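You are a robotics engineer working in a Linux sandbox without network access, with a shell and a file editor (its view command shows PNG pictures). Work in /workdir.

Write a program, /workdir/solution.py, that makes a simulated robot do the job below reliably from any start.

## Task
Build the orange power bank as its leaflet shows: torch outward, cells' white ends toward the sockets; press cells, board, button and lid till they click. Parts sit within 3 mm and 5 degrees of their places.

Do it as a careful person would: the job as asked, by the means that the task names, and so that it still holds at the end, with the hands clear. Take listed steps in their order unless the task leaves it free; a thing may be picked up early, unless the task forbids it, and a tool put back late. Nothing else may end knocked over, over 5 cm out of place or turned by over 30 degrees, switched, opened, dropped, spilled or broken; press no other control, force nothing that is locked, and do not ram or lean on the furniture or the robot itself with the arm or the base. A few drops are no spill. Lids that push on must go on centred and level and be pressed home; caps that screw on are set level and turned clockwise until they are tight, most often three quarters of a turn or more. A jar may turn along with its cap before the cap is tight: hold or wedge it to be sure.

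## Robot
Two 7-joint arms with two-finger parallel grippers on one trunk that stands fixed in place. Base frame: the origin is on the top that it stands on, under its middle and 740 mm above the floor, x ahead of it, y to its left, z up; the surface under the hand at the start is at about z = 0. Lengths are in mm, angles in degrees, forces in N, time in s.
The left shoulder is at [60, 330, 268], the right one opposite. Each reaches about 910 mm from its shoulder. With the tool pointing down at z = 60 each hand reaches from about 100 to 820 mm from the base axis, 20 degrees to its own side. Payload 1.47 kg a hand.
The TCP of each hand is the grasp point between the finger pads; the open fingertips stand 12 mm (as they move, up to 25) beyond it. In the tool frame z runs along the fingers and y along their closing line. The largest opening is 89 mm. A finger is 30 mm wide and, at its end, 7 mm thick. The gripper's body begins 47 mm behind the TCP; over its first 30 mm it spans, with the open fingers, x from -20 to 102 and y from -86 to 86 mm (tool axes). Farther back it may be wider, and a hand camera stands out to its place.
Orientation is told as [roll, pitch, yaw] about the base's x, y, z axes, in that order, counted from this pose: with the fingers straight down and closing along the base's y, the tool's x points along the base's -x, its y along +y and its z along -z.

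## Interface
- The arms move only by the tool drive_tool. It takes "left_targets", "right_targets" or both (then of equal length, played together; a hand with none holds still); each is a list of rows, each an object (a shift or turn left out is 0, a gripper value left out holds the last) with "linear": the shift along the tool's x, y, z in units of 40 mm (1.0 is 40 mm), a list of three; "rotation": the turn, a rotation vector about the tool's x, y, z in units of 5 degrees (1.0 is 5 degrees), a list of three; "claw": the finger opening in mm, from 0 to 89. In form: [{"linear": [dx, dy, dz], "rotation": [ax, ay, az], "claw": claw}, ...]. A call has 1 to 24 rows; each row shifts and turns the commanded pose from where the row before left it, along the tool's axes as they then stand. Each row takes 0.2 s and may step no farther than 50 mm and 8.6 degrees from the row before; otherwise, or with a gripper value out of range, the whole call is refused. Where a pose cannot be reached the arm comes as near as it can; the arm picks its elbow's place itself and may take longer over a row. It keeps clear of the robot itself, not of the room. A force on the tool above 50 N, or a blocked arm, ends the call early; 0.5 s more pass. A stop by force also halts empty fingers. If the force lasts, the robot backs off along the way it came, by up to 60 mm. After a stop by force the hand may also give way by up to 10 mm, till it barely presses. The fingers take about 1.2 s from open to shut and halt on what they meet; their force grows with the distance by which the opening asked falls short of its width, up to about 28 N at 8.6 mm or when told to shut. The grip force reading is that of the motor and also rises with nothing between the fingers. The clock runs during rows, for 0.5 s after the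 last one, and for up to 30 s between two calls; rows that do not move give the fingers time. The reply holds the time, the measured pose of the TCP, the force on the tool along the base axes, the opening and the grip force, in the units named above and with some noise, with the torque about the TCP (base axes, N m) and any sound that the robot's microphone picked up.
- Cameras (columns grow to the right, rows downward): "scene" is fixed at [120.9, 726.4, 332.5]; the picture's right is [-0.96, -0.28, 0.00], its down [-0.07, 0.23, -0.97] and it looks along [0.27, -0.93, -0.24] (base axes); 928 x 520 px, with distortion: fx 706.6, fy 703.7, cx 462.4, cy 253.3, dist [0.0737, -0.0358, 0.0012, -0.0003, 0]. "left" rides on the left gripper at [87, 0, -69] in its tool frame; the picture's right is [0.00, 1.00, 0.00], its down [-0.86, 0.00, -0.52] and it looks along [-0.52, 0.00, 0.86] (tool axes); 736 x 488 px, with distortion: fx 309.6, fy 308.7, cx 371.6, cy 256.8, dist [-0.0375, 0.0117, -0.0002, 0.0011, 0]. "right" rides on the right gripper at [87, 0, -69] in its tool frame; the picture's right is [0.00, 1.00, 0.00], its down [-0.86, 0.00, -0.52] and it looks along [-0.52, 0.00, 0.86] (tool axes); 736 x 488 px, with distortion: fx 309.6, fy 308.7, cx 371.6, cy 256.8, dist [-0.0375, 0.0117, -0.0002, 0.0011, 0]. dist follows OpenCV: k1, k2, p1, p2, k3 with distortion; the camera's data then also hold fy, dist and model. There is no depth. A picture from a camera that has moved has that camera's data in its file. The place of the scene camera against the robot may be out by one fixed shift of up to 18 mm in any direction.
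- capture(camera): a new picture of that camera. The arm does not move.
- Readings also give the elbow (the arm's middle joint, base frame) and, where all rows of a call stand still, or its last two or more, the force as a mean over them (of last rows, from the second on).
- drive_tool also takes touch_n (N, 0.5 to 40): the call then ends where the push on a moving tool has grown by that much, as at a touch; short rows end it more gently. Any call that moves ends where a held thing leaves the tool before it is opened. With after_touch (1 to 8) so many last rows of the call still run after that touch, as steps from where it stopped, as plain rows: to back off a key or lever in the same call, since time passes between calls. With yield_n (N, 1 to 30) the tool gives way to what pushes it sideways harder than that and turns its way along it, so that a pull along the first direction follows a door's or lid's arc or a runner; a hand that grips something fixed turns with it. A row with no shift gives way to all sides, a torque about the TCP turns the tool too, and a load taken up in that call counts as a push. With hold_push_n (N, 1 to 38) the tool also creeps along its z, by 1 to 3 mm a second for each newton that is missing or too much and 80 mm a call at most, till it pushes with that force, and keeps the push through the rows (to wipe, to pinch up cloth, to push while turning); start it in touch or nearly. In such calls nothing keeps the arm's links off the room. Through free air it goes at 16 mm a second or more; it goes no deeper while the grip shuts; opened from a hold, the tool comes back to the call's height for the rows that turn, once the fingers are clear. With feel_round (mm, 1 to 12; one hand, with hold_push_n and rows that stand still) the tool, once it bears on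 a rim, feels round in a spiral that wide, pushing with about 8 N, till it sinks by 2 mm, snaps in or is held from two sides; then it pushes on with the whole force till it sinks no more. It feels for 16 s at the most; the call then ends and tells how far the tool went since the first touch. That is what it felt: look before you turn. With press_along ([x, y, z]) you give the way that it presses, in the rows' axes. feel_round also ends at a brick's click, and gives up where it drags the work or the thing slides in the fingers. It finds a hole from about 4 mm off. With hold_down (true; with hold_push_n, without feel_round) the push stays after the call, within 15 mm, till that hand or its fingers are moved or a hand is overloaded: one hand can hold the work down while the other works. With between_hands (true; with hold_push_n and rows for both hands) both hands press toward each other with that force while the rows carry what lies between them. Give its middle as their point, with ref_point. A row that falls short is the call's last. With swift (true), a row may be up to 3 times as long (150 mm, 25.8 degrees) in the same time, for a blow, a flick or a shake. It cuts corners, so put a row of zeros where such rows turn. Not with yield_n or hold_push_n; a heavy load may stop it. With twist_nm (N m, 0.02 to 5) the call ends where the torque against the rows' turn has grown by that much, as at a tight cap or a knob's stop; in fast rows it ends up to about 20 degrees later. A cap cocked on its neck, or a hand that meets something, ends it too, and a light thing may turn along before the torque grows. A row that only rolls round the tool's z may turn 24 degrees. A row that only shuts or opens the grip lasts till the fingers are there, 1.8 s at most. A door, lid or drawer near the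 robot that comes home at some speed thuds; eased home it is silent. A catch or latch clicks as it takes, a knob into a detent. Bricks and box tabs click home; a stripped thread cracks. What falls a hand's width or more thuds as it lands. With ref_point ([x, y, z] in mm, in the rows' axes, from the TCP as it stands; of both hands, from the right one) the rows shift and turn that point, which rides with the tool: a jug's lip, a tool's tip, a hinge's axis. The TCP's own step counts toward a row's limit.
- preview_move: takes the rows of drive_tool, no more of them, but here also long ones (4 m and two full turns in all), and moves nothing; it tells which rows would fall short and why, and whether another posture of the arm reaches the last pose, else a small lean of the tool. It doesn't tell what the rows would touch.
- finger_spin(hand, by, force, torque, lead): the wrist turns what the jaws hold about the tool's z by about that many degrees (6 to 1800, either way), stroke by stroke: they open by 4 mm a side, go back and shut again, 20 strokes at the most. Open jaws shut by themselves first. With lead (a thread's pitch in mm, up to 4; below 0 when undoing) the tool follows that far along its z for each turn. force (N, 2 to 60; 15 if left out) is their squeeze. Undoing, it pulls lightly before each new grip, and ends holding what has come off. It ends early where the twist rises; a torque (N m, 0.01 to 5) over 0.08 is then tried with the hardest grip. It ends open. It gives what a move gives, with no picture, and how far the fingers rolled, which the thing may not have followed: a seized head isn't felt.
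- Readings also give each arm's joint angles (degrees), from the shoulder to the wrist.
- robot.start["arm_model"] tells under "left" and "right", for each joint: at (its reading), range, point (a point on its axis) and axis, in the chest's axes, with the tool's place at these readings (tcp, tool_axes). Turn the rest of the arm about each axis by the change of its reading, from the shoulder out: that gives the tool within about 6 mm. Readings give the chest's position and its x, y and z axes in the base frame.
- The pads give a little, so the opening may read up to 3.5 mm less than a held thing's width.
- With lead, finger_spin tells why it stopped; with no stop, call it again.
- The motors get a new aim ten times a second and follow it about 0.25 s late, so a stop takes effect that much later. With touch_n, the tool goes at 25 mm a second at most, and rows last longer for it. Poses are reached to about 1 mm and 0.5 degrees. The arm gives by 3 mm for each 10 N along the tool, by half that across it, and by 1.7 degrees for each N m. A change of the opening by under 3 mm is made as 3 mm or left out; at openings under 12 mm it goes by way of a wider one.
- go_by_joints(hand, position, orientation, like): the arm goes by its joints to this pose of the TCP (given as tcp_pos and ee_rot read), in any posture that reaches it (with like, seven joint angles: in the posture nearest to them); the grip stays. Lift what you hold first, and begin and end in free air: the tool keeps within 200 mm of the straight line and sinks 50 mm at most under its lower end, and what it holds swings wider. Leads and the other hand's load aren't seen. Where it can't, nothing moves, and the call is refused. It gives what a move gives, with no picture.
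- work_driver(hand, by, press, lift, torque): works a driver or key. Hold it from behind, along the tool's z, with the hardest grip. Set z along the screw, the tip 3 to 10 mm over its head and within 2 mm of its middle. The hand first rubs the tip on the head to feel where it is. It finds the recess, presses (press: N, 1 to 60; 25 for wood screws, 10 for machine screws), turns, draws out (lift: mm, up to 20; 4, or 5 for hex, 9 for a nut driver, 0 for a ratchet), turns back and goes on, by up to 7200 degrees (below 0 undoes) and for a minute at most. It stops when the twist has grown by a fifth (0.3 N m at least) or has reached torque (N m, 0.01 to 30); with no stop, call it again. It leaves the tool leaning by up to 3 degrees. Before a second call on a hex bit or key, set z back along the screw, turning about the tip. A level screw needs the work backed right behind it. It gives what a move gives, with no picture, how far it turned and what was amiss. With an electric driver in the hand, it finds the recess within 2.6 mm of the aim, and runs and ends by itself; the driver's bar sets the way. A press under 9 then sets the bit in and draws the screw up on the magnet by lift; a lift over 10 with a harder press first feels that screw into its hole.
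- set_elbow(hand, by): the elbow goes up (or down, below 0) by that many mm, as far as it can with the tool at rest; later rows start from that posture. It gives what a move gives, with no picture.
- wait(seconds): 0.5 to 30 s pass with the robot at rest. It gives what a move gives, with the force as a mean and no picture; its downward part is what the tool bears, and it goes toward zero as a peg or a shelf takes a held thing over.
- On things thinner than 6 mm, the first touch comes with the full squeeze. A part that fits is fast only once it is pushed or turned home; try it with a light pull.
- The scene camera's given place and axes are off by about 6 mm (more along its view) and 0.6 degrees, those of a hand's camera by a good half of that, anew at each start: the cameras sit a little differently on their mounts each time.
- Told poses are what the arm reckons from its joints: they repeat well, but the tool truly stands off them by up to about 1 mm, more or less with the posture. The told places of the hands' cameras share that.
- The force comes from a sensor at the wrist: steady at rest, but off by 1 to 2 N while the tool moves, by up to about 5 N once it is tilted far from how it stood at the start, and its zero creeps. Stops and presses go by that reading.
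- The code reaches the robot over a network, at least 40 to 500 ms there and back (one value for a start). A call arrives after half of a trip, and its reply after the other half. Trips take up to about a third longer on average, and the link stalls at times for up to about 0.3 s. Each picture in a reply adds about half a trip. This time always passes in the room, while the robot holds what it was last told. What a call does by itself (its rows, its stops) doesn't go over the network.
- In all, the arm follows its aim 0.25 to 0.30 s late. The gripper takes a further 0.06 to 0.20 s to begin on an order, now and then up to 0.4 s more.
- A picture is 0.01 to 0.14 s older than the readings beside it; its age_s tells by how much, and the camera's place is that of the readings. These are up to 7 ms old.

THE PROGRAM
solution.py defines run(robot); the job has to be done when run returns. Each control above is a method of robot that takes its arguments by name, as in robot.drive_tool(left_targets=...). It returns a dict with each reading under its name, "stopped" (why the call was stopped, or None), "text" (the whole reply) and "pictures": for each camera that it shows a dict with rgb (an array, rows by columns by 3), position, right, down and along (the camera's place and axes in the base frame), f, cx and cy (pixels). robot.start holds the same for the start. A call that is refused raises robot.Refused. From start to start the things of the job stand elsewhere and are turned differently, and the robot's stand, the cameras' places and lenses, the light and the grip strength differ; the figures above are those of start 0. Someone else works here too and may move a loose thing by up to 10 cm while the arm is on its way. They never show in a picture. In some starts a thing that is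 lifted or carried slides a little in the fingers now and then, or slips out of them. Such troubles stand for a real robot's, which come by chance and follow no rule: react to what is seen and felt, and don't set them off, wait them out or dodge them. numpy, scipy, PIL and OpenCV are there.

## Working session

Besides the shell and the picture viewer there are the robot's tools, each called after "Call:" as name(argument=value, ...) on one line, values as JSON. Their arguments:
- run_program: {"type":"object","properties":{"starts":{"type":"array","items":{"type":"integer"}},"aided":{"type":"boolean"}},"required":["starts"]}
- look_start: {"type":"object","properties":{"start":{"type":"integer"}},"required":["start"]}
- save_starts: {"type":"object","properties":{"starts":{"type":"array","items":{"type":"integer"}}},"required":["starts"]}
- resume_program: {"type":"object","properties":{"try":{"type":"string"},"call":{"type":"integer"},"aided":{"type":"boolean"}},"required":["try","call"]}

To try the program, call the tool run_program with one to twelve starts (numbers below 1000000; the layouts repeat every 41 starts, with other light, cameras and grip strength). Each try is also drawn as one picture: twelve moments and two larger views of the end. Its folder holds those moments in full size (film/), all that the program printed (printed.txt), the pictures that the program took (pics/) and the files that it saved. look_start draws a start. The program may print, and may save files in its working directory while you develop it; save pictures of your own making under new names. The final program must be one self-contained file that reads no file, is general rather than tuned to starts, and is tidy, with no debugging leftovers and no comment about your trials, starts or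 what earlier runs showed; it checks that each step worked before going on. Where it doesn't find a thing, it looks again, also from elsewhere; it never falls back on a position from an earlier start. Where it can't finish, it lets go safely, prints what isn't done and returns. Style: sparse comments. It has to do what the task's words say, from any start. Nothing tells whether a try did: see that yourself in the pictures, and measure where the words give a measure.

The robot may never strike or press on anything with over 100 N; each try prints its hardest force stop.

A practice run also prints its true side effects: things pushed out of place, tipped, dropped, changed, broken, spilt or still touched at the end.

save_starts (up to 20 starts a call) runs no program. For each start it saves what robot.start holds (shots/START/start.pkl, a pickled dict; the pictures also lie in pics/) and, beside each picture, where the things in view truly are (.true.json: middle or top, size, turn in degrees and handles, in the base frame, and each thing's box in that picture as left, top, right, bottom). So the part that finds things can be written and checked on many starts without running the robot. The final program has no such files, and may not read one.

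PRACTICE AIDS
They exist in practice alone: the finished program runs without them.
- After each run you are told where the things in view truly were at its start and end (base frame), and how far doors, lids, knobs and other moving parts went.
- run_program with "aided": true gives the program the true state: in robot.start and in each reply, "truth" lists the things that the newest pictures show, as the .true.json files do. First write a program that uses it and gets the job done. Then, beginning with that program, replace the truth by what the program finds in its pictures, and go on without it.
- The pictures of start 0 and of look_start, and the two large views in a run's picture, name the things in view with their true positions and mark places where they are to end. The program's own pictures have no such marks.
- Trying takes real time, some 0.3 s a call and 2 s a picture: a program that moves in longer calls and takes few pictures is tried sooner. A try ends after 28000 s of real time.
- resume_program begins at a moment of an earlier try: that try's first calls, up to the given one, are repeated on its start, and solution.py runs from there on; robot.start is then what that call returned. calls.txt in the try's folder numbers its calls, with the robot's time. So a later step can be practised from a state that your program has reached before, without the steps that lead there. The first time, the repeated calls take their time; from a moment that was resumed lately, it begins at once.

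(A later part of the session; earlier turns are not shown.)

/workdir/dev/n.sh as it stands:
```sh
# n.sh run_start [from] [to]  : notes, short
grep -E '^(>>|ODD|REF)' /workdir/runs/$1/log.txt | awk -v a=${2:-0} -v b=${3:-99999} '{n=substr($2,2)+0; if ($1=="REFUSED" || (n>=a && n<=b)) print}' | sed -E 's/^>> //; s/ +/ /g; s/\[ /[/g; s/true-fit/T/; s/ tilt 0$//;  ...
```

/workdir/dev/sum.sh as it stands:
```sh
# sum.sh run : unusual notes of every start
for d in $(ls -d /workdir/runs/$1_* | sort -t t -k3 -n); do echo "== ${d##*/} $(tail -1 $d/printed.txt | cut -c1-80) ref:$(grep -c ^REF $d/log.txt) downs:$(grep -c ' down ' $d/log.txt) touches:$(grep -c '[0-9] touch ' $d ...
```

Call:
run_program(starts=[0,5,8,10,11,15,16,17,18,19], aided=true)

```text
start 0: the program ran to its end; ended at 678 s after 580 calls; force stops 0; side effects: none; picture: runs/038_start0/film.png
truly, at the start (base frame, mm): orange bank shell middle [265.0, -91.0, 6.0], turned -22.0 degrees; white torch plate middle [197.0, -272.0, 15.0], turned -84.0 degrees; blue contact plate middle [200.0, -310.0, 15.0], turned -84.0 degrees; black socket plate middle [204.0, -348.0, 15.0], turned -84.0 degrees; grey foam pad middle [414.0, -305.0, 15.0], turned -90.0 degrees; grey foam pad middle [476.0, -305.0, 15.0], turned -90.0 degrees; green battery cell middle [274.0, 172.0, 9.0], turned -159.0 degrees; green battery cell middle [124.0, -39.0, 9.0], turned 173.0 degrees; green battery cell middle [203.0, -30.0, 9.0], turned -18.0 degrees; green battery cell middle [360.0, 73.0, 9.0], turned -111.0 degrees; red power board middle [299.0, -207.0, 17.0], turned -82.0 degrees; yellow push button middle [342.0, -270.0, 7.0], turned -123.0 degrees; orange bank lid middle [449.0, -82.0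, 7.0], turned -71.0 degrees; foam pad rest middle [445.0, -305.0, 7.0], turned -90.0 degrees; power board rest middle [299.0, -206.0, 7.0], turned -82.0 degrees; leaflet middle [615.0, -147.0, 133.0], turned -91.0 degrees
truly, at the end (base frame, mm): orange bank shell middle [260.0, -90.0, 6.0], turned -23.0 degrees; white torch plate middle [177.0, -56.0, 14.0], turned -23.0 degrees; blue contact plate middle [245.0, -84.0, 14.0], turned -23.0 degrees; black socket plate middle [344.0, -125.0, 14.0], turned -23.0 degrees; grey foam pad middle [211.0, -70.0, 23.0], turned 157.0 degrees; green battery cell middle [215.0, -60.0, 12.0], turned -23.0 degrees; green battery cell middle [282.0, -88.0, 12.0], turned -23.0 degrees; green battery cell middle [273.0, -108.0, 12.0], turned -23.0 degrees; green battery cell middle [207.0, -80.0, 12.0], turned -23.0 degrees; red power board middle [326.0, -118.0, 14.0], turned -22.0 degrees; yellow push button middle [318.0, -115.0, 21.0], turned -153.0 degrees; orange bank lid middle [260.0, -90.0, 20.0], turned -22.0 degrees; leaflet middle [619.0, 450.0, 133.0], turned -90.0 degrees
DONE

start 5: the program ran to its end; ended at 985 s after 598 calls; force stops 0; side effects: none; picture: runs/038_start5/film.png
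truly, at the start (base frame, mm): orange bank shell middle [280.0, -376.0, 6.0], turned 149.0 degrees; white torch plate middle [246.0, -536.0, 15.0], turned -90.0 degrees; blue contact plate middle [246.0, -574.0, 15.0], turned -90.0 degrees; black socket plate middle [246.0, -612.0, 15.0], turned -90.0 degrees; grey foam pad middle [317.0, -684.0, 15.0], turned -87.0 degrees; grey foam pad middle [379.0, -682.0, 15.0], turned -87.0 degrees; green battery cell middle [141.0, -572.0, 9.0], turned -28.0 degrees; green battery cell middle [162.0, -245.0, 9.0], turned 4.0 degrees; green battery cell middle [456.0, -259.0, 9.0], turned 26.0 degrees; green battery cell middle [290.0, -152.0, 9.0], turned -151.0 degrees; red power board middle [335.0, -545.0, 17.0], turned -86.0 degrees; yellow push button middle [258.0, -658.0, 7.0], turned -84.0 degrees; orange bank lid middle [440.0, -470.0, 7.0], turned 81.0 degrees; grey plate rest middle [246.0, -574.0, 5.0], turned -90.0 degrees; purple back cover middle [325.0, 150.0, 35.0], turned -90.0 degrees; power board rest middle [335.0, -545.0, 7.0], turned -86.0 degrees
truly, at the end (base frame, mm): orange bank shell middle [281.0, -371.0, 6.0], turned 149.0 degrees; white torch plate middle [358.0, -418.0, 14.0], turned 149.0 degrees; blue contact plate middle [295.0, -380.0, 14.0], turned 149.0 degrees; black socket plate middle [204.0, -324.0, 14.0], turned 148.0 degrees; grey foam pad middle [264.0, -361.0, 23.0], turned -32.0 degrees; green battery cell middle [259.0, -371.0, 12.0], turned 149.0 degrees; green battery cell middle [270.0, -352.0, 12.0], turned 149.0 degrees; green battery cell middle [321.0, -408.0, 12.0], turned 148.0 degrees; green battery cell middle [332.0, -389.0, 12.0], turned 149.0 degrees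; yellow push button middle [227.0, -338.0, 21.0], turned -158.0 degrees; orange bank lid middle [281.0, -371.0, 20.0], turned 149.0 degrees
DONE

start 8: the program ran to its end; ended at 712 s after 379 calls; force stops 0; side effects: none; picture: runs/038_start8/film.png
truly, at the start (base frame, mm): orange bank shell middle [285.0, 93.0, 6.0], turned -180.0 degrees; white torch plate middle [183.0, -359.0, 15.0], turned -86.0 degrees; blue contact plate middle [186.0, -397.0, 15.0], turned -86.0 degrees; black socket plate middle [188.0, -435.0, 15.0], turned -86.0 degrees; grey foam pad middle [326.0, -493.0, 15.0], turned -85.0 degrees; grey foam pad middle [388.0, -487.0, 15.0], turned -85.0 degrees; green battery cell middle [253.0, -154.0, 9.0], turned -128.0 degrees; green battery cell middle [289.0, -217.0, 9.0], turned 169.0 degrees; green battery cell middle [453.0, -105.0, 9.0], turned 87.0 degrees; green battery cell middle [372.0, -192.0, 9.0], turned -19.0 degrees; red power board middle [396.0, -380.0, 17.0], turned -89.0 degrees; yellow push button middle [232.0, -224.0, 7.0], turned -120.0 degrees; orange bank lid middle [368.0, -290.0, 7.0], turned 173.0 degrees; foam pad rest middle [357.0, -490.0, 7.0], turned -85.0 degrees; power board rest middle [396.0, -379.0, 7.0], turned -89.0 degrees; leaflet middle [616.0, -237.0, 133.0], turned -90.0 degrees
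truly, at the end (base frame, mm): orange bank shell middle [287.0, 92.0, 6.0], turned -179.0 degrees; white torch plate middle [378.0, 94.0, 14.0], turned -179.0 degrees; blue contact plate middle [305.0, 92.0, 14.0], turned -179.0 degrees; black socket plate middle [414.0, 18.0, 1.0], turned -32.0 degrees; grey foam pad middle [326.0, -493.0, 15.0], turned -85.0 degrees; grey foam pad middle [388.0, -487.0, 15.0], turned -85.0 degrees; green battery cell middle [253.0, -154.0, 9.0], turned -128.0 degrees; green battery cell middle [289.0, -217.0, 9.0], turned 169.0 degrees; green battery cell middle [453.0, -105.0, 9.0], turned 87.0 degrees; green battery cell middle [372.0, -192.0, 9.0], turned -19.0 degrees; red power board middle [396.0, -380.0, 17.0], turned -89.0 degrees; yellow push button middle [232.0, -224.0, 7.0], turned -120.0 degrees; orange bank lid middle [368.0, -290.0, 7.0], turned 173.0 degrees; grey plate rest middle [186.0, -397.0, 5.0], turned -87.0 degrees; foam pad rest middle [357.0, -490.0, 7.0], turned -85.0 degrees; power board rest middle [396.0, -379.0, 7.0], turned -89.0 degrees
TROUBLE the socket plate is not where it was

start 10: the program ran to its end; ended at 530 s after 260 calls; force stops 0; side effects: none; picture: runs/038_start10/film.png
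truly, at the start (base frame, mm): orange bank shell middle [277.0, -170.0, 6.0], turned 0.0 degrees; white torch plate middle [169.0, -250.0, 15.0], turned -63.0 degrees; blue contact plate middle [186.0, -284.0, 15.0], turned -63.0 degrees; black socket plate middle [203.0, -318.0, 15.0], turned -63.0 degrees; grey foam pad middle [411.0, -303.0, 15.0], turned -93.0 degrees; grey foam pad middle [473.0, -306.0, 15.0], turned -93.0 degrees; green battery cell middle [476.0, -74.0, 9.0], turned 108.0 degrees; green battery cell middle [219.0, 137.0, 9.0], turned 78.0 degrees; green battery cell middle [335.0, 158.0, 9.0], turned 86.0 degrees; green battery cell middle [149.0, 2.0, 9.0], turned 143.0 degrees; red power board middle [299.0, -256.0, 17.0], turned -120.0 degrees; yellow push button middle [370.0, -219.0, 7.0], turned 8.0 degrees; orange bank lid middle [415.0, -120.0, 7.0], turned -90.0 degrees; leaflet middle [619.0, -130.0, 133.0], turned -90.0 degrees; power board rest middle [300.0, -255.0, 7.0], turned -120.0 degrees; grey plate rest middle [186.0, -284.0, 5.0], turned -63.0 degrees
truly, at the end (base frame, mm): orange bank shell middle [277.0, -170.0, 6.0], turned 0.0 degrees; white torch plate middle [165.0, -105.0, 1.0], turned -120.0 degrees; blue contact plate middle [186.0, -284.0, 15.0], turned -63.0 degrees; black socket plate middle [203.0, -318.0, 15.0], turned -63.0 degrees; grey foam pad middle [411.0, -303.0, 15.0], turned -93.0 degrees; grey foam pad middle [473.0, -306.0, 15.0], turned -93.0 degrees; green battery cell middle [476.0, -74.0, 9.0], turned 108.0 degrees; green battery cell middle [219.0, 137.0, 9.0], turned 78.0 degrees; green battery cell middle [335.0, 158.0, 9.0], turned 86.0 degrees; green battery cell middle [149.0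, 2.0, 9.0], turned 143.0 degrees; red power board middle [299.0, -256.0, 17.0], turned -120.0 degrees; yellow push button middle [370.0, -219.0, 7.0], turned 8.0 degrees; orange bank lid middle [415.0, -120.0, 7.0], turned -90.0 degrees; grey plate rest middle [186.0, -284.0, 5.0], turned -63.0 degrees; power board rest middle [300.0, -255.0, 7.0], turned -120.0 degrees; foam pad rest middle [442.0, -305.0, 7.0], turned -93.0 degrees
TROUBLE the torch plate is not where it was

start 11: the program ran to its end; ended at 893 s after 608 calls; force stops 0; side effects: none; picture: runs/038_start11/film.png
truly, at the start (base frame, mm): orange bank shell middle [339.0, -119.0, 6.0], turned -96.0 degrees; white torch plate middle [203.0, -244.0, 15.0], turned -88.0 degrees; blue contact plate middle [204.0, -282.0, 15.0], turned -88.0 degrees; black socket plate middle [205.0, -320.0, 15.0], turned -88.0 degrees; grey foam pad middle [335.0, -361.0, 15.0], turned -98.0 degrees; grey foam pad middle [397.0, -369.0, 15.0], turned -98.0 degrees; green battery cell middle [232.0, -131.0, 9.0], turned -149.0 degrees; green battery cell middle [158.0, 24.0, 11.0], turned -140.0 degrees; green battery cell middle [255.0, -189.0, 9.0], turned 168.0 degrees; green battery cell middle [467.0, 86.0, 9.0], turned 86.0 degrees; red power board middle [350.0, -273.0, 17.0], turned -78.0 degrees; yellow push button middle [64.0, -243.0, 7.0], turned 11.0 degrees; orange bank lid middle [443.0, -162.0, 7.0], turned -97.0 degrees; foam pad rest middle [366.0, -365.0, 7.0], turned -98.0 degrees; leaflet middle [625.0, -142.0, 133.0], turned -90.0 degrees; power board rest middle [350.0, -272.0, 7.0], turned -78.0 degrees
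truly, at the end (base frame, mm): orange bank shell middle [334.0, -120.0, 6.0], turned -96.0 degrees; white torch plate middle [344.0, -30.0, 14.0], turned -96.0 degrees; blue contact plate middle [336.0, -103.0, 14.0], turned -96.0 degrees; black socket plate middle [324.0, -209.0, 14.0], turned -96.0 degrees; grey foam pad middle [339.0, -67.0, 23.0], turned 84.0 degrees; green battery cell middle [350.0, -68.0, 12.0], turned -96.0 degrees; green battery cell middle [343.0, -140.0, 12.0], turned -96.0 degrees; green battery cell middle [328.0, -65.0, 12.0], turned -96.0 degrees; green battery cell middle [321.0, -137.0, 12.0], turned -96.0 degrees; red power board middle [326.0, -190.0, 14.0], turned -96.0 degrees; yellow push button middle [327.0, -182.0, 21.0], turned -135.0 degrees; orange bank lid middle [334.0, -120.0, 20.0], turned -96.0 degrees; purple back cover middle [325.0, 450.0, 35.0], turned -90.0 degrees; leaflet middle [619.0, 450.0, 133.0], turned -90.0 degrees; clamped phone middle [329.0, 450.0, 19.0], turned -90.0 degrees
DONE

start 15: the program ran to its end; ended at 724 s after 601 calls; force stops 0; side effects: none; picture: runs/038_start15/film.png
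truly, at the start (base frame, mm): orange bank shell middle [125.0, -138.0, 6.0], turned -100.0 degrees; white torch plate middle [241.0, -241.0, 15.0], turned -90.0 degrees; blue contact plate middle [241.0, -279.0, 15.0], turned -90.0 degrees; black socket plate middle [241.0, -317.0, 15.0], turned -90.0 degrees; grey foam pad middle [324.0, -378.0, 15.0], turned -107.0 degrees; grey foam pad middle [384.0, -396.0, 15.0], turned -107.0 degrees; green battery cell middle [201.0, -22.0, 9.0], turned 83.0 degrees; green battery cell middle [231.0, -166.0, 9.0], turned -116.0 degrees; green battery cell middle [303.0, 133.0, 9.0], turned -50.0 degrees; green battery cell middle [372.0, -154.0, 9.0], turned 55.0 degrees; red power board middle [428.0, -259.0, 17.0], turned -120.0 degrees; yellow push button middle [149.0, -258.0, 7.0], turned 1.0 degrees; orange bank lid middle [405.0, -41.0, 7.0], turned 5.0 degrees; leaflet middle [620.0, -115.0, 133.0], turned -92.0 degrees; power board rest middle [429.0, -258.0, 7.0], turned -120.0 degrees; white cell rest middle [305.0, 45.0, 3.0], turned -90.0 degrees
truly, at the end (base frame, mm): orange bank shell middle [144.0, -144.0, 6.0], turned -86.0 degrees; white torch plate middle [137.0, -54.0, 14.0], turned -86.0 degrees; blue contact plate middle [142.0, -127.0, 14.0], turned -86.0 degrees; black socket plate middle [151.0, -234.0, 14.0], turned -86.0 degrees; grey foam pad middle [324.0, -378.0, 15.0], turned -107.0 degrees; grey foam pad middle [384.0, -396.0, 15.0], turned -107.0 degrees; green battery cell middle [134.0, -164.0, 12.0], turned -86.0 degrees; green battery cell middle [129.0, -92.0, 12.0], turned -86.0 degrees; green battery cell middle [156.0, -162.0, 12.0], turned -86.0 degrees; green battery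 cell middle [151.0, -90.0, 12.0], turned -86.0 degrees; red power board middle [149.0, -215.0, 14.0], turned -85.0 degrees; yellow push button middle [149.0, -258.0, 7.0], turned 1.0 degrees; orange bank lid middle [405.0, -41.0, 7.0], turned 5.0 degrees; grey plate rest middle [241.0, -277.0, 5.0], turned -90.0 degrees; foam pad rest middle [354.0, -387.0, 7.0], turned -107.0 degrees; power board rest middle [429.0, -258.0, 7.0], turned -120.0 degrees
TROUBLE the button is out of reach

start 16: the program ran to its end; ended at 779 s after 581 calls; force stops 0; side effects: none; picture: runs/038_start16/film.png
truly, at the start (base frame, mm): orange bank shell middle [361.0, -339.0, 6.0], turned -100.0 degrees; white torch plate middle [147.0, -425.0, 15.0], turned -92.0 degrees; blue contact plate middle [145.0, -463.0, 15.0], turned -92.0 degrees; black socket plate middle [143.0, -501.0, 15.0], turned -92.0 degrees; grey foam pad middle [412.0, -515.0, 15.0], turned -94.0 degrees; grey foam pad middle [474.0, -519.0, 15.0], turned -94.0 degrees; green battery cell middle [271.0, -237.0, 9.0], turned -1.0 degrees; green battery cell middle [186.0, -354.0, 9.0], turned 31.0 degrees; green battery cell middle [163.0, -221.0, 9.0], turned -76.0 degrees; green battery cell middle [256.0, -60.0, 9.0], turned -26.0 degrees; red power board middle [237.0, -424.0, 17.0], turned -81.0 degrees; yellow push button middle [297.0, -549.0, 7.0], turned 133.0 degrees; orange bank lid middle [353.0, -626.0, 7.0], turned -12.0 degrees; white cell rest middle [305.0, -155.0, 3.0], turned -90.0 degrees; grey plate rest middle [145.0, -463.0, 5.0], turned -92.0 degrees; power board rest middle [237.0, -424.0, 7.0], turned -81.0 degrees
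truly, at the end (base frame, mm): orange bank shell middle [360.0, -339.0, 6.0], turned -102.0 degrees; white torch plate middle [380.0, -250.0, 14.0], turned -102.0 degrees; blue contact plate middle [364.0, -322.0, 14.0], turned -102.0 degrees; black socket plate middle [341.0, -427.0, 14.0], turned -102.0 degrees; grey foam pad middle [371.0, -287.0, 23.0], turned -102.0 degrees; grey foam pad middle [357.0, -358.0, 23.0], turned -102.0 degrees; green battery cell middle [361.0, -284.0, 12.0], turned -102.0 degrees; green battery cell middle [367.0, -360.0, 12.0], turned -102.0 degrees; green battery cell middle [346.0, -355.0, 12.0], turned -102.0 degrees; green battery cell middle [382.0, -289.0, 12.0], turned -102.0 degrees; red power board middle [345.0, -408.0, 14.0], turned -102.0 degrees; yellow push button middle [347.0, -400.0, 21.0], turned 169.0 degrees; orange bank lid middle [350.0, -624.0, 7.0], turned -11.0 degrees; foam pad rest middle [443.0, -517.0, 7.0], turned -94.0 degrees; power board rest middle [236.0, -424.0, 7.0], turned -81.0 degrees; leaflet middle [622.0, -401.0, 133.0], turned -89.0 degrees
TROUBLE the shell is not to be seen

start 17: the program ran to its end; ended at 517 s after 332 calls; force stops 0; side effects: none; picture: runs/038_start17/film.png
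truly, at the start (base frame, mm): orange bank shell middle [358.0, -394.0, 6.0], turned -178.0 degrees; white torch plate middle [177.0, -440.0, 15.0], turned -103.0 degrees; blue contact plate middle [169.0, -477.0, 15.0], turned -103.0 degrees; black socket plate middle [160.0, -514.0, 15.0], turned -103.0 degrees; grey foam pad middle [434.0, -552.0, 15.0], turned -77.0 degrees; grey foam pad middle [494.0, -538.0, 15.0], turned -77.0 degrees; green battery cell middle [329.0, -238.0, 9.0], turned -150.0 degrees; green battery cell middle [329.0, -38.0, 9.0], turned 103.0 degrees; green battery cell middle [432.0, -76.0, 9.0], turned 162.0 degrees; green battery cell middle [201.0, -286.0, 9.0], turned -4.0 degrees; red power board middle [318.0, -511.0, 17.0], turned -88.0 degrees; yellow push button middle [488.0, -433.0, 7.0], turned 77.0 degrees; orange bank lid middle [449.0, -229.0, 7.0], turned -79.0 degrees; grey plate rest middle [169.0, -477.0, 5.0], turned -103.0 degrees; leaflet middle [618.0, -254.0, 133.0], turned -91.0 degrees; white cell rest middle [305.0, -155.0, 3.0], turned -90.0 degrees
truly, at the end (base frame, mm): orange bank shell middle [357.0, -391.0, 6.0], turned -179.0 degrees; white torch plate middle [448.0, -389.0, 14.0], turned -179.0 degrees; blue contact plate middle [374.0, -391.0, 14.0], turned -179.0 degrees; black socket plate middle [267.0, -393.0, 14.0], turned -179.0 degrees; grey foam pad middle [434.0, -552.0, 15.0], turned -77.0 degrees; grey foam pad middle [494.0, -538.0, 15.0], turned -77.0 degrees; green battery cell middle [411.0, -401.0, 12.0], turned -179.0 degrees; green battery cell middle [338.0, -403.0, 12.0], turned -179.0 degrees; green battery cell middle [410.0, -379.0, 12.0], turned -179.0 degrees;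 green battery cell middle [338.0, -380.0, 12.0], turned -179.0 degrees; red power board middle [318.0, -511.0, 17.0], turned -88.0 degrees; yellow push button middle [488.0, -433.0, 7.0], turned 77.0 degrees; orange bank lid middle [449.0, -229.0, 7.0], turned -79.0 degrees; power board rest middle [318.0, -510.0, 7.0], turned -88.0 degrees; grey plate rest middle [169.0, -477.0, 5.0], turned -103.0 degrees; foam pad rest middle [464.0, -545.0, 7.0], turned -77.0 degrees
TROUBLE the cell is out of reach

start 18: the program ran to its end; ended at 697 s after 565 calls; force stops 0; side effects: none; picture: runs/038_start18/film.png
truly, at the start (base frame, mm): orange bank shell middle [293.0, -115.0, 6.0], turned 122.0 degrees; white torch plate middle [242.0, -271.0, 15.0], turned -97.0 degrees; blue contact plate middle [237.0, -308.0, 15.0], turned -97.0 degrees; black socket plate middle [232.0, -346.0, 15.0], turned -97.0 degrees; grey foam pad middle [320.0, -406.0, 15.0], turned -61.0 degrees; grey foam pad middle [374.0, -377.0, 15.0], turned -61.0 degrees; green battery cell middle [346.0, 171.0, 9.0], turned -156.0 degrees; green battery cell middle [163.0, 33.0, 9.0], turned 84.0 degrees; green battery cell middle [456.0, 55.0, 9.0], turned 39.0 degrees; red power board middle [361.0, -283.0, 17.0], turned -92.0 degrees; yellow push button middle [489.0, -164.0, 7.0], turned -70.0 degrees; orange bank lid middle [414.0, -138.0, 7.0], turned -85.0 degrees; power board rest middle [361.0, -283.0, 7.0], turned -92.0 degrees; white cell rest middle [305.0, 45.0, 3.0], turned -90.0 degrees; leaflet middle [619.0, -146.0, 133.0], turned -88.0 degrees; foam pad rest middle [347.0, -392.0, 7.0], turned -61.0 degrees
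truly, at the end (base frame, mm): orange bank shell middle [291.0, -110.0, 6.0], turned 122.0 degrees; black socket plate middle [244.0, -34.0, 14.0], turned 122.0 degrees; red power board middle [253.0, -49.0, 14.0], turned 122.0 degrees; yellow push button middle [258.0, -56.0, 21.0], turned -177.0 degrees; orange bank lid middle [291.0, -110.0, 20.0], turned 122.0 degrees; leaflet middle [619.0, 450.0, 133.0], turned -90.0 degrees
DONE

start 19: the program ran to its end; ended at 762 s after 606 calls; force stops 0; side effects: none; picture: runs/038_start19/film.png
truly, at the start (base frame, mm): orange bank shell middle [130.0, -109.0, 6.0], turned 95.0 degrees; white torch plate middle [263.0, -256.0, 15.0], turned -102.0 degrees; blue contact plate middle [255.0, -293.0, 15.0], turned -102.0 degrees; black socket plate middle [247.0, -330.0, 15.0], turned -102.0 degrees; grey foam pad middle [413.0, -331.0, 15.0], turned -85.0 degrees; grey foam pad middle [475.0, -326.0, 15.0], turned -85.0 degrees; green battery cell middle [355.0, 120.0, 9.0], turned -8.0 degrees; green battery cell middle [267.0, -66.0, 9.0], turned 39.0 degrees; green battery cell middle [252.0, 69.0, 13.0], turned -153.0 degrees; green battery cell middle [454.0, 83.0, 9.0], turned -121.0 degrees; red power board middle [352.0, -147.0, 17.0], turned -107.0 degrees; yellow push button middle [364.0, -54.0, 7.0], turned 130.0 degrees; orange bank lid middle [472.0, -130.0, 7.0], turned -96.0 degrees; foam pad rest middle [444.0, -328.0, 7.0], turned -85.0 degrees; leaflet middle [619.0, -130.0, 133.0], turned -90.0 degrees; grey plate rest middle [255.0, -293.0, 5.0], turned -102.0 degrees
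truly, at the end (base frame, mm): orange bank shell middle [127.0, -130.0, 6.0], turned 93.0 degrees; black socket plate middle [122.0, -40.0, 14.0], turned 93.0 degrees; red power board middle [123.0, -59.0, 14.0], turned 94.0 degrees; yellow push button middle [123.0, -67.0, 21.0], turned 102.0 degrees; orange bank lid middle [127.0, -130.0, 20.0], turned 93.0 degrees; leaflet middle [619.0, 450.0, 133.0], turned -90.0 degrees
DONE
```

```bash
cd /workdir && H=9 sh dev/sum.sh 038 | grep -v "would fall short"; W=125 sh dev/n.sh 038_start8 165 230;  W=125 sh dev/n.sh 038_start10 20 90
```

```text
== 038_start0 DONE ref:0 downs:13 touches:7
#273 SLIDE cell [ 0.03 2.12 -0.2 0. ] w 18.1
#291 plan relay right cost 84 price 10 [203.92 -28.96] lift 0.0
== 038_start5 DONE ref:7 downs:12 touches:7
ODD #72 drive_tool right ['the right tool went since the first touch: [-1.0, 2.2, -6.2]', 'stopped in row 2 (right hand): it sank and bears again, or 
ODD #148 drive_tool right ['the right tool went since the first touch: [-1.4, 1.7, -7.0]', 'stopped in row 2 (right hand): it sank and bears again, or
#164 again the cell is not where it was
#569 slid lid
== 038_start8 TROUBLE the socket plate is not where it was ref:3 downs:2 touches:0
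#53 SLIDE torch plate [1.05 0.38 3.34 0. ] w 2.4
ODD #63 drive_tool left ['the left tool went since the first touch: [1.1, 0.2, -0.2]']
#100 SLIDE contact plate [-1.58 0.42 2.65 0. ] w 2.4
ODD #115 drive_tool right ['the right tool went since the first touch: [0.8, -4.1, -8.9]', 'stopped in row 2 (right hand): it sank and bears again, or
#145 SLIDE socket plate [-1.28 0.22 2.58 0. ] w 2.4
ODD #148 go_by_joints right ['stopped (right hand): the held thing left the tool; the commanded pose is now the measured one']
#148 again the socket plate slipped out of the fingers
== 038_start10 TROUBLE the torch plate is not where it was ref:0 downs:0 touches:0
ODD #47 go_by_joints left ['stopped (left hand): the held thing left the tool; the commanded pose is now the measured one']
#47 again the torch plate slipped out of the fingers
#80 again the torch plate is not where it was
#110 again the torch plate is not where it was
#140 again the torch plate is not where it was
#170 again the torch plate is not where it was
#200 again the torch plate is not where it was
#230 again the torch plate is not where it was
== 038_start11 DONE ref:0 downs:14 touches:7
#259 SLIDE cell [-1.27 -2.45 0.8 0. ] w 18.1
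#315 slid cell
#387 plan relay left cost 172 price 31 [ 62.22 -241.95] lift 0.0
ODD #515 drive_tool right ['stopped in row 3 (right hand): the held thing left the tool; the commanded pose is now the measured one']
== 038_start15 TROUBLE the button is out of reach ref:117 downs:13 touches:5
#22 plan shell 20 0 15 left cost 18 price 0 [ 124.05 -137.82] lift 0.0
#223 again no clear way for the left arm
#410 plan relay left cost 135 price 73 [ 149.06 -257.59] lift 0.0
#414 again the left hand cannot come down there
#414 plan relay left cost 141 price 0 [ 149.06 -257.59] lift 0.0
#433 again the left hand cannot come down there
== 038_start16 TROUBLE the shell is not to be seen ref:6 downs:11 touches:6
ODD #213 drive_tool left ['stopped in row 2 (left hand): the held thing left the tool; the commanded pose is now the measured one']
#213 again the cell slipped out of the fingers
ODD #548 drive_tool right ['stopped in row 2 (right hand): the held thing left the tool; the commanded pose is now the measured one']
#548 again the lid slipped out of the fingers
ODD #549 go_by_joints right ['stopped (right hand): the held thing left the tool; the commanded pose is now the measured one']
#563 stock 4 0 {}
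#575 stock 8 0 {}
== 038_start17 TROUBLE the cell is out of reach ref:5 downs:7 touches:3
#108 SLIDE contact plate [-0.13 2.09 0.59 0. ] w 2.4
ODD #146 drive_tool right ['the right tool went since the first touch: [0.8, 0.6, -0.1]']
#327 again the cell does not click
#327 plan relay none
#327 plan relay none
#327 plan relay none
#327 plan relay none
#327 plan relay none
== 038_start18 DONE ref:0 downs:13 touches:7
#168 slid cell
#536 slid lid
== 038_start19 DONE ref:2 downs:13 touches:7
#22 plan shell 0 -20 0 left cost 15 price 0 [ 129.07 -108.81] lift 0.0
#152 SLIDE socket plate [-1.27 2.06 0.4 0. ] w 2.6
#319 again the cell is not where it was
REFUSED go_by_joints {'hand': 'right', 'position': [430.03860081866065, 10.685089964641392, 106.4440963527905], 'orientation'
REFUSED go_by_joints {'hand': 'right', 'position': [383.49054107176346, -23.54463932031615, 104.76643025216842], 'orientation
REFUSED go_by_joints {'hand': 'right', 'position': [505.2165707458931, -189.71875497453885, 90.33335069956482], 'orientation'
ODD #167 preview_move right ["right hand would fall short: row 4 (row 4: the arm would meet the robot's body; short by 8.0 mm
#179 sight socket plate [1.08 1.17 1. 0 0 -0.37] 0.53 | T [225.7 452.7 -5. ] 55 tilt 90
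#182 shut socket plate [0.54 0.15 0.46 -0.1 0.1 -0.16] (0.0, 22.3) 
#184 again the fingers did not close on the socket plate
#198 stock 4 1 {}
#198 plan socket plate right cost 113 price 0 [186.27 -433.63] lift 0.0
ODD #205 preview_move right ["right hand would fall short: row 4 (row 4: the arm would meet the robot's body; short by 8.0 mm
#217 sight socket plate [0.95 1.82 1.21 0 0 -0.58] 0.48 | T [225.9 452.5 -5.2] 55 tilt 90
#217 again the socket plate is not where it was
#23 stock 3 1 {}
#23 ==== STEP 0 torch plate real 81s
#23 plan torch plate left cost 84 price 18 [169.05 -250.18] lift 0.0
ODD #28 preview_move left ['left hand would fall short: row 5 (row 5: the arm would meet the other arm; short by 7.0 mm and 0
#40 sight torch plate [-0.14 -0.09 0.02 0 0 -0.4 ] 0.94 | T [0.1 0.1 -0.1] 0
#43 shut torch plate [0.74 -0.26 0.39 0.08 -0.1 -0.1 ] (2.2, 24.6) 
ODD #47 go_by_joints left ['stopped (left hand): the held thing left the tool; the commanded pose is now the measured one']
#47 again the torch plate slipped out of the fingers
#64 stock 4 1 {}
#64 plan torch plate left cost 84 price 18 [166.98 -250.48] lift 0.0
#80 sight torch plate [-2.33 2.02 1.37 0 0 1.71] 0.36 | T [-2.8 142.5 -5.3] -56 tilt 90
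#80 again the torch plate is not where it was
```

```bash
cd /workdir && W=125 sh dev/n.sh 038_start17 278 330 | grep -v REFUSED; grep -E "^#(29[5-9]|30[0-9]) " runs/038_start17/log.txt | sed -E 's/ q=\[[^]]*\]//; s/ +/ /g; s/ M=\[[^]]*\]//; s/ r=\[[^]]*\]//' | cut -c1-200; grep -n "heard" runs/038_start17/log.txt | sed -E 's/ t=.*\] \[/ /' | cut -c1-120; echo; grep -B3 -E "left the tool" runs/038_start{8,10,16}/log.txt | grep -E "#[0-9]+ (go|drive)" | grep -v ODD | sed -E 's/ q=\[[^]]*\]//; s/ +/ /g; s/ M=\[[^]]*\]//; s/ F=\[[^]]*\]//; s/runs.038_start//; s/.log.txt//' | cut -c1-170
```

```text
#278 shell [0.15 -0.14 0.31 0 -0.02 0.1 ] 0.98 | T [0.8 -0.9 -0.3] -0
#278 check cell [0.21 -0.22 -0.18 0 0.27 -0.03] 0.96 | T [0.3 -0.6 0.4] -0
#278 paint cell 0.88
#283 touch cell [0.17 0.19 0.4 0.1 0 0 ] [-0.3 0.3 0.7] 
#286 pressed cell [1.56 0.72 0.3 -0.1 0.2 0.1 ] (([-4.1, -0.5, 17.3]), 1) 
#292 ==== STEP 6 cell real 487s
#292 plan cell left cost 128 price 0 [201.81 -286.07] lift 5.5
#305 sight cell [0.12 0.46 -1.43 0 0.15 -0.54] 0.97 | T [-1. -0.4 1. ] -0
#305 way cell 1.93 0.86
#305 way cell 1.93 1.43
#308 shut cell [0.2 0.17 0.35 -0.1 -0.15 -0.03] (18.0, 22.4) 
#316 load cell [-0.05 -0.01 0.13 0 -0.6 -0.01] 0.77 | T [-0.7 -0.8 0.9] 0 tilt 15
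#316 shell [-0.77 -0.59 0.18 0.01 0.01 -0.21] 0.94 | T [-0.9 -0.5 -0.5] 0
#319 shell [-0.03 0.2 -0.1 0 0.02 0.08] 0.94 | T [-1. -0.3 -0.4] 0
#321 down cell [0 -1.76 -5.99 -0.1 0.06 -0.15] 6.0 
#327 shell [0.02 -0.12 0.12 0.01 0.02 0.02] 0.96 | T [-0.9 -0.4 -0.5] 0
#327 check cell [0.55 -0.33 0.09 0 0.11 -0.06] 0.95 | T [0.3 -0.5 -0.1] 0 tilt 30
#327 paint cell 0.97
#327 again the cell does not click
#327 plan cell none
#327 plan relay none
#327 plan relay none
#327 plan relay none
#327 plan relay none
#327 plan relay none
#327 plan relay none
#327 plan relay none
#327 plan relay none
#327 plan relay none
#327 plan relay none
#295 go_by_joints right {} t=470.0 p=[517.1, -269.2, 667.7] F=[-0.2, 0.8, 0.7] w=0.0 g=22.4 dq=4.5
#296 go_by_joints left {} t=472.8 p=[544.2, 93.8, 234.4] F=[0.4, 0.3, 0.6] w=30.8 g=0.1 dq=2.3
#297 go_by_joints left {} t=475.7 p=[201.9, -286.1, 74.6] F=[0.4, 0.1, 0.6] w=30.8 g=0.1 dq=1.3
#298 preview_move left {} ['every row is in reach']
#299 preview_move left {} ['every row is in reach']
#300 drive_tool left {} t=477.8 p=[150.0, -240.2, 73.8] F=[-0.2, 0.5, 0.5] w=30.8 g=0.0
#301 wait None {'seconds': 0.5}
#302 capture None {'camera': 'left'}
#303 drive_tool left {} t=481.0 p=[202.1, -286.0, 74.2] F=[1.0, 0.2, 0.5] w=30.8 g=0.0
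#304 wait None {'seconds': 0.5}
#305 capture None {'camera': 'left'}
#306 drive_tool left {} t=484.3 p=[201.9, -285.8, 53.7] F=[0.0, 0.2, 0.8] w=30.8 g=0.0
#307 drive_tool left {'touch_n': 5} t=486.6 p=[202.2, -285.7, 30.6] F=[0.2, 0.1, 0.6] w=30.8 g=0.1
#308 drive_tool left {} t=488.6 p=[202.2, -285.8, 30.7] F=[0.1, 0.2, 0.8] w=18.0 g=22.4
#309 drive_tool left {} t=490.5 p=[201.9, -285.7, 49.2] F=[0.3, 0.2, -0.2] w=18.0 g=23.1
267:#190 drive_tool right {} 'heard: snap']
327:#235 drive_tool right {} 'heard: snap']
393:#286 drive_tool right {} 'heard: snap']

8-#146 go_by_joints right {} t=242.6 p=[509.5, -285.6, 97.2] r=[-26.8, 19.2, 126.7] w=2.4 g=25.1 dq=5.1
8-#147 go_by_joints right {} t=244.1 p=[505.0, -189.1, 90.1] r=[-30.4, 7.2, 111.2] w=2.4 g=24.5 dq=3.9
8:#148 go_by_joints right {} t=246.3 p=[383.3, -24.4, 104.8] r=[-17.6, -12.2, 83.3] w=0.0 g=22.4 dq=6.1 ['stopped (right hand): the held thing left the tool; the commande
10-#44 drive_tool left {} t=87.2 p=[173.6, -248.1, 58.6] r=[0.0, -12.1, -153.3] w=2.2 g=24.5
10-#45 drive_tool left {} t=88.6 p=[173.6, -247.9, 82.6] r=[-0.1, -12.1, -153.3] w=2.2 g=24.1
10-#46 go_by_joints right {} t=89.8 p=[517.3, -270.2, 666.6] r=[31.9, -14.1, -94.8] w=88.8 g=0.1 dq=3.6
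10:#47 go_by_joints left {} t=92.3 p=[185.9, -166.8, 81.5] r=[-0.2, -12.2, -91.7] w=0.0 g=22.6 dq=2.6 ['stopped (left hand): the held thing left the tool; the commanded p
16-#211 drive_tool left {} t=290.8 p=[270.6, -237.3, 31.4] r=[0.1, 0.2, 179.3] w=18.0 g=22.6
16-#212 drive_tool left {} t=292.5 p=[270.5, -237.0, 49.1] r=[0.1, 0.2, 179.3] w=18.0 g=22.4
16:#213 drive_tool left {} t=293.6 p=[270.4, -236.8, 73.6] r=[0.0, 0.2, 179.3] w=9.2 g=0.1 ['stopped in row 2 (left hand): the held thing left the tool; the commanded pos
16-#546 drive_tool right {} t=722.0 p=[314.6, -617.5, 28.9] r=[0.0, 23.9, 167.9] w=46.4 g=24.2
16-#547 drive_tool right {} t=723.7 p=[314.1, -617.2, 46.1] r=[0.0, 23.9, 167.9] w=46.4 g=24.4
16:#548 drive_tool right {} t=725.2 p=[314.5, -617.4, 71.3] r=[0.0, 23.9, 167.9] w=36.8 g=0.1 ['stopped in row 2 (right hand): the held thing left the tool; the commanded
16:#549 go_by_joints right {} t=726.1 p=[314.9, -617.0, 71.2] r=[-0.1, 23.9, 167.9] w=36.8 g=0.1 dq=42.4 ['stopped (right hand): the held thing left the tool; the command
```

```bash
cd /workdir && W=150 sh dev/n.sh 038_start15 400 | grep -v REFUSED | head -30; grep REFUSED runs/038_start15/log.txt | sed -E 's/.*\]\} //' | sed -E 's/[0-9.]+/N/g' | sort | uniq -c | cut -c1-300; grep -E "^   (find|confirm)" runs/038_start16/log.txt | tail -22
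```

```text
#401 touch board [0.06 0.43 -1.87 0 0.1 -0.08] [0.6 0.3 0.6] 
#406 pressed board [-1.3 -0.17 -0.07 -0.1 -0.5 0.02] (([0.8, 3.7, 18.7]), 1) 
#410 ==== STEP 8 button real 582s
#410 plan button none
#410 plan relay left cost 135 price 73 [149.06 -257.59] lift 0.0
ODD #414 preview_move left ["left hand would fall short: row 2, 3 (row 2: the arm would meet the robot's body; short by 12.0 mm and 0.0 degrees; no cl
#414 again the left hand cannot come down there
#414 plan button none
#414 plan relay left cost 141 price 0 [149.06 -257.59] lift 0.0
ODD #433 preview_move left ["left hand would fall short: row 2, 3 (row 2: the arm would meet the robot's body; short by 4.0 mm and 0.0 degrees; no cle
#433 again the left hand cannot come down there
#433 plan button none
#433 plan relay left cost 153 price 31 [149.06 -257.59] lift 0.0
ODD #445 preview_move left ["left hand would fall short: row 3, 4 (row 3: the arm would meet the robot's body; short by 13.0 mm and 0.0 degrees; no cl
#445 again the left hand cannot come down there
#445 plan button none
#445 plan relay left cost 153 price 31 [149.06 -257.59] lift 0.0
ODD #454 preview_move left ["left hand would fall short: row 2, 3 (row 2: the arm would meet the robot's body; short by 14.0 mm and 0.0 degrees; no cl
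#454 again the left hand cannot come down there
#454 plan button none
#454 plan relay right cost 195 price 73 [149.06 -257.59] lift 0.0
#464 again no clear way for the right arm
#464 plan button none
#464 plan relay right cost 214 price 31 [149.06 -257.59] lift 0.0
#473 again no clear way for the right arm
#473 plan button none
#473 plan relay right cost 211 price 31 [149.06 -257.59] lift 0.0
#484 again no clear way for the right arm
#484 plan button none
#484 plan relay none
    117 it found no way there; nothing moved
   find pad rest 0.91 0.54 [ 442.83 -516.92    0.01]
   find pad rest 0.48 0.08 [ 249.54 -670.31   -0.  ]
   find shell 0.71 0.84 [ 362.79 -339.42    0.04]
   find shell 0.37 0.36 [ 422.38 -641.17    0.01]
   find lid 0.93 0.99 [ 352.24 -625.45   -0.  ]
   find lid 0.43 0.09 [ 383.13 -673.13    0.  ]
   find cell rest 0.97 0.98 [ 304.04 -154.95    0.08]
   find cell rest 0.67 0.29 [ 133.83 -398.4     0.01]
   find cell 0.81 0.72 [ 161.94 -221.98    9.97]
   find cell 0.76 0.87 [ 270.86 -237.2    10.02]
   find cell 0.75 0.82 [ 185.05 -354.02    9.76]
   find cell 0.34 0.29 [ 236.33 -237.1    10.1 ]
   find board 0.77 0.87 [ 236.25 -424.68   12.96]
   find button 0.95 0.96 [ 296.07 -548.91   -0.  ]
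   find pad rest 0.91 0.55 [ 442.88 -517.39    0.01]
   find pad rest 0.51 0.09 [ 247.09 -666.47    0.  ]
   find lid 0.92 0.98 [ 350.32 -623.65   -0.05]
   find cell rest 0.97 0.97 [ 304.37 -155.2    -0.01]
   find cell rest 0.54 0.16 [ 473.06 -504.67   -0.  ]
   find lid 0.96 0.94 [ 350.24 -623.57   -0.13]
   find cell rest 0.99 0.98 [ 304.59 -155.19    0.01]
   find cell rest 0.71 0.46 [ 465.83 -523.53   -0.02]
```

```bash
cd /workdir && sed -n 140,362p src/a_kin.py
```

```text
def forward(hand, q):
    """Each link's rotation and origin; the last are the tool's."""
    a = np.asarray(q, float) * SIGNS[hand]
    rots = [np.broadcast_to(np.eye(3), a.shape[:-1] + (3, 3))]
    for i in range(7):
        rots.append(rots[-1] @ turn_about(1 if i % 2 else 2, a[..., i]))
    rots[7] = rots[7] @ FLANGE
    shoulder = np.broadcast_to(SHOULDER[hand], a.shape[:-1] + (3,))
    elbow = shoulder + rots[3] @ UPPER
    wrist = elbow + rots[4] @ FORE
    return rots, [shoulder] * 4 + [elbow, wrist, wrist, wrist + rots[6] @ WRIST]


def tool_at(hand, q):
    rots, origins = forward(hand, q)
    return frame(origins[7], rots[7])


def postures(hand, T, step=2.0):
    """All joint sets that give the tool pose T, sampled along the last joint."""
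    a7 = np.arange(-172, 172.1, step)
    R6 = T[:3, :3] @ FLANGE @ turn_about(2, -a7)
    reach = T[:3, 3] - R6 @ WRIST - SHOULDER[hand]
    c = (norm(reach) ** 2 - UPPER @ UPPER - FORE @ FORE) / (2 * norm(UPPER) * norm(FORE))
    ok = np.abs(c) < 1
    a7, R6, n = a7[ok], R6[ok], unit(reach[ok])
    a4 = np.degrees(np.arccos(c[ok]) + np.arctan2(UPPER[0], UPPER[2]) - np.arctan2(FORE[0], FORE[2]))
    bend = turn_about(1, a4)
    v = unit(UPPER + bend @ FORE)
    y = np.broadcast_to([0, 1.0, 0], v.shape)
    w = np.cross(v, y)
    k = (R6[:, :, 1] * n).sum(1)
    e1 = R6[:, :, 1] - k[:, None] * n
    cos = -(bend[:, :, 2] * v).sum(1) * k / ((bend[:, :, 2] * w).sum(1) * (norm(e1) + 1e-9))
    e1 = unit(e1)
    found = []
    for side in (1, -1):
        swivel = cos[:, None] * e1 + side * np.sqrt(np.clip(1 - cos ** 2, 0, 1))[:, None] * np.cross(n, e1)
        R3 = np.stack([n, np.cross(swivel, n), swivel], 2) @ np.stack([v, y, w], 1)
        M = np.swapaxes(R3 @ bend, 1, 2) @ R6
        a5, a6 = np.degrees([np.arctan2(-M[:, 0, 1], M[:, 1, 1]), np.arctan2(-M[:, 2, 0], M[:, 2, 2])])
        for s in (1, -1):
            a1, a2, a3 = np.degrees([np.arctan2(s * R3[:, 1, 2], s * R3[:, 0, 2]), s * np.arccos(np.clip(R3[:, 2, 2], -1, 1)),
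                                     np.arctan2(s * R3[:, 2, 1], -s * R3[:, 2, 0])])
            found.append(np.stack([a1, a2, a3, a4, a5, a6, a7], 1)[np.abs(cos) < 1] * SIGNS[hand])
    Q = np.vstack(found)
    return Q[((Q > LIMITS[:, 0] + 2) & (Q < LIMITS[:, 1] - 2)).all(1)]


def follow(hand, Q, T):
    """Joint sets after the least joint motion from Q to the tool pose T, and whether each got there."""
    Q = np.array(Q, float, ndmin=2)
    for _ in range(12):
        rots, origins = forward(hand, Q)
        miss = np.c_[T[:3, 3] - origins[7],
                     200 * Rotation.from_matrix(T[:3, :3] @ np.swapaxes(rots[7], 1, 2)).as_rotvec()]
        if norm(miss).max() < 0.05:
            break
        axes = np.stack([rots[i + 1][:, :, 1 if i % 2 else 2] * SIGNS[hand][i] for i in range(7)], 1)
        levers = origins[7][:, None] - np.stack(origins[1:], 1)
        J = np.concatenate([np.cross(axes, levers), 200 * axes], 2)
        stride = miss * np.minimum(1, 50 / (norm(miss) + 1e-9))[:, None]
        Q += np.degrees(J @ np.linalg.solve(np.swapaxes(J, 1, 2) @ J + 25 * np.eye(6), stride[..., None]))[..., 0]
    return Q, (norm(miss) < 1) & ((Q > LIMITS[:, 0] + 1.5) & (Q < LIMITS[:, 1] - 1.5)).all(1)


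def body(hand, Q, extra=()):
    """Centres of the arm's balls, their radii and links; extra balls (x, y, z, r) ride on the tool."""
    rots, origins = forward(hand, np.array(Q, float, ndmin=2))
    balls = BALLS * [1, 1, 1 if hand == "right" else -1, 1, 1]
    if len(extra):
        balls = np.vstack([balls, np.c_[np.full(len(extra), 7), extra]])
    links = balls[:, 0].astype(int)
    centres = np.concatenate([origins[i][:, None] + balls[links == i, 1:4] @ np.swapaxes(rots[i], 1, 2)
                              for i in range(8)], 1)
    return centres, balls[:, 4], links


def finger_balls(opening):
    half = opening / 2
    balls = ((0, half + 22, -55, 20), (0, half + 10, -25, 17), (0, half + 4, -2, 12), (-9, half + 2, 17, 7), (9, half + 2, 17, 7))
    return [(x, s * y, z, r) for s in (-1, 1) for x, y, z, r in balls]


def gaps(a, ra, b, rb):
    square = (a ** 2).sum(-1)[..., :, None] + (b ** 2).sum(-1)[..., None, :] - 2 * a @ np.swapaxes(b, -1, -2)
    return np.sqrt(np.maximum(square, 0)) - ra[:, None] - rb


class Room:
    """The bench as the arms have to mind it, placed by the far right corner of the work mat."""

    MAST = np.array([(0, 0, z, 20 + z / 60) for z in range(120, 900, 30)] + [(0, 0, 25, 52), (0, 0, 62, 42), (0, 0, 900, 100)]
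                    + [(x, y, 97, 15) for x in range(-100, 60, 26) for y in (-13, 13)], float)

    def __init__(self, corner):
        self.front, self.mat_right = corner
        self.wall = self.mat_right - 73
        self.left = self.mat_right + 690

    def clearance(self, hand, Q, other_q, extra=()):
        P, radii, links = body(hand, Q, extra)
        x, y, z = P[..., 0], P[..., 1], P[..., 2]
        leaflet = np.maximum(0.812 * (self.front + 18 - x) + 0.583 * z, z - 266)
        neighbours = np.maximum(self.left - y, z - 70)
        room = np.minimum.reduce([y - self.wall, leaflet, self.front + 230 - x, neighbours]) - radii - 14 * (links < 6)
        arm = (links > 1) & (np.arange(len(links)) < len(BALLS))
        worst = np.minimum(room[:, links > 1].min(1), (z - radii)[:, arm].min(1) - 22)
        other = HANDS[hand == "left"]
        fixed, fixed_radii = self.MAST[:, :3], self.MAST[:, 3]
        if other_q is not None:
            O, other_radii, _ = body(other, other_q, finger_balls(89))
            fixed, fixed_radii = np.vstack([fixed, O[0]]), np.r_[fixed_radii, other_radii]
        moving = links > 1
        radii = radii + 7 * (links < 7) * moving
        worst = np.minimum(worst, gaps(P[:, moving], radii[moving], fixed, fixed_radii).min((1, 2)) - 2)
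        near, far = links < 3, links > 4
        worst = np.minimum(worst, gaps(P[:, far], radii[far], P[:, near], radii[near]).min((1, 2)) - 3)
        near, far = (links == 3) | (links == 4), links == 7
        return np.minimum(worst, gaps(P[:, far], radii[far], P[:, near], radii[near]).min((1, 2)) + 7)


def strain(Q):
    """How awkward postures are: near limits, near singular, wrist turned over or elbow low."""
    edge = np.minimum(Q - LIMITS[:, 0], LIMITS[:, 1] - Q)
    return (2 * np.clip(14 - edge, 0, None).sum(-1) + 2 * np.clip(30 - np.abs(Q[..., 5]), 0, None)
            + 2 * np.clip(45 - Q[..., 3], 0, None) + 0.25 * np.abs(Q[..., 4]) + 0.05 * np.abs(Q[..., 2])
            + 0.5 * np.clip(np.abs(Q[..., 1]) - 60, 0, None))


def choose_posture(room, hand, poses, other_q, extra=(), near=None, step=2.0):
    """Best (cost, joint sets) for a chain of poses, the later ones reached by straight rows."""
    Q = postures(hand, poses[0], step)
    if not len(Q):
        return np.inf, None
    chain, cost, alive = [], np.zeros(len(Q)), np.ones(len(Q), bool)
    if near is not None:
        cost += 0.12 * norm((Q - near) * JOINT_WEIGHT)
    for T in poses:
        if chain:
            Q, alive = follow(hand, Q, T)
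        gap = room.clearance(hand, Q, other_q, extra)
        cost = cost + (strain(Q) + 0.06 * np.clip(45 - gap, 0, None) ** 2) / len(poses)
        alive &= gap > 5
        if not alive.any():
            return np.inf, None
        chain, cost, Q = [c[alive] for c in chain + [Q]], cost[alive], Q[alive]
    best = np.argmin(cost)
    return cost[best], [c[best] for c in chain]


def lowest(hand, Q, extra):
    centres, radii, _ = body(hand, Q, extra)
    return (centres[..., 2] - radii)[:, len(BALLS):].min(1)


def find_way(room, hand, start, goal, other_q, extra, rng, barred=()):
    """Joint sets from start to goal, with clear joint-straight stretches between them."""
    ends = np.array([start, goal])
    end_gap = room.clearance(hand, ends, other_q, extra)
    floor = min(34, lowest(hand, ends, extra).min() - 3)

    def price(i, j):
        a, b = nodes[i], nodes[j]
        if any(norm(a - p) < 3 and norm(b - q) < 3 for p, q in barred):
            return np.inf
        Q = np.linspace(a, b, 3 + int(norm((b - a) * JOINT_WEIGHT) / 2))
        if lowest(hand, Q, extra).min() < floor:
            return np.inf
        away = norm((Q[:, None] - ends) * JOINT_WEIGHT)
        need = np.minimum(16, (end_gap - 2 + 0.25 * away).min(1))
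        if (room.clearance(hand, Q, other_q, extra) < need).any():
            return np.inf
        return length[i, j] + 150 * max(0, forward(hand, Q)[0][7][:, 2, 2].max() + 0.9)

    nodes = list(ends)
    for spread in (0, 25, 45, 70, 100):
        if spread:
            for q in ends:
                for dz in (0.5 * spread, 2 * spread, 4 * spread):
                    lifted, ok = follow(hand, q, raised(tool_at(hand, q), dz))
                    nodes += list(lifted[ok])
            mix = rng.uniform(0, 1, (1500, 7)) * 0.4 + rng.uniform(-0.1, 0.7, (1500, 1))
            Q = np.clip(start + mix * (goal - start) + rng.normal(0, spread * 0.5, (1500, 7)), LIMITS[:, 0] + 4, LIMITS[:, 1] - 4)
            rots, origins = forward(hand, Q)
            ok = (origins[7][:, 2] > 100) & (origins[7][:, 2] < 750) & (origins[7][:, 0] > -420)
            Q = Q[ok][np.argsort(rots[7][ok, 2, 2] + rng.uniform(0, spread / 100, ok.sum()))][:300]
            nodes += list(Q[room.clearance(hand, Q, other_q, extra) > 25][:70])
        N = np.array(nodes)
        length = norm((N[:, None] - N) * JOINT_WEIGHT) + 12
        done, heap, checks = {}, [(0.0, 0.0, 0, None, True)], 0
        while heap and 1 not in done and checks < 1500:
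            _, cost, i, parent, checked = heapq.heappop(heap)
            if i in done:
                continue
            if not checked:
                checks += 1
                cost += price(parent, i) - length[parent, i]
                if np.isfinite(cost):
                    heapq.heappush(heap, (cost + 1.5 * length[i, 1] * (i != 1), cost, i, parent, True))
                continue
            done[i] = parent
            for j in range(len(N)):
                if j not in done:
                    total = cost + length[i, j]
                    heapq.heappush(heap, (total + 1.5 * length[j, 1] * (j != 1), total, j, i, False))
        if 1 in done:
            way, i = [], 1
            while i is not None:
                way.append(N[i])
                i = done[i]
            return way[::-1]
    return None


def in_stretches(hand, a, b):
    """Splits a joint-straight move until the tool keeps near a straight line in each piece."""
    path = forward(hand, np.linspace(a, b, 13))[1][7]
    stray = norm(path - np.linspace(path[0], path[-1], 13)).max()
    if stray < 120 and path[:, 2].min() > min(path[0, 2], path[-1, 2]) - 25:
        return [b]
    return in_stretches(hand, a, (a + b) / 2) + in_stretches(hand, (a + b) / 2, b)
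```

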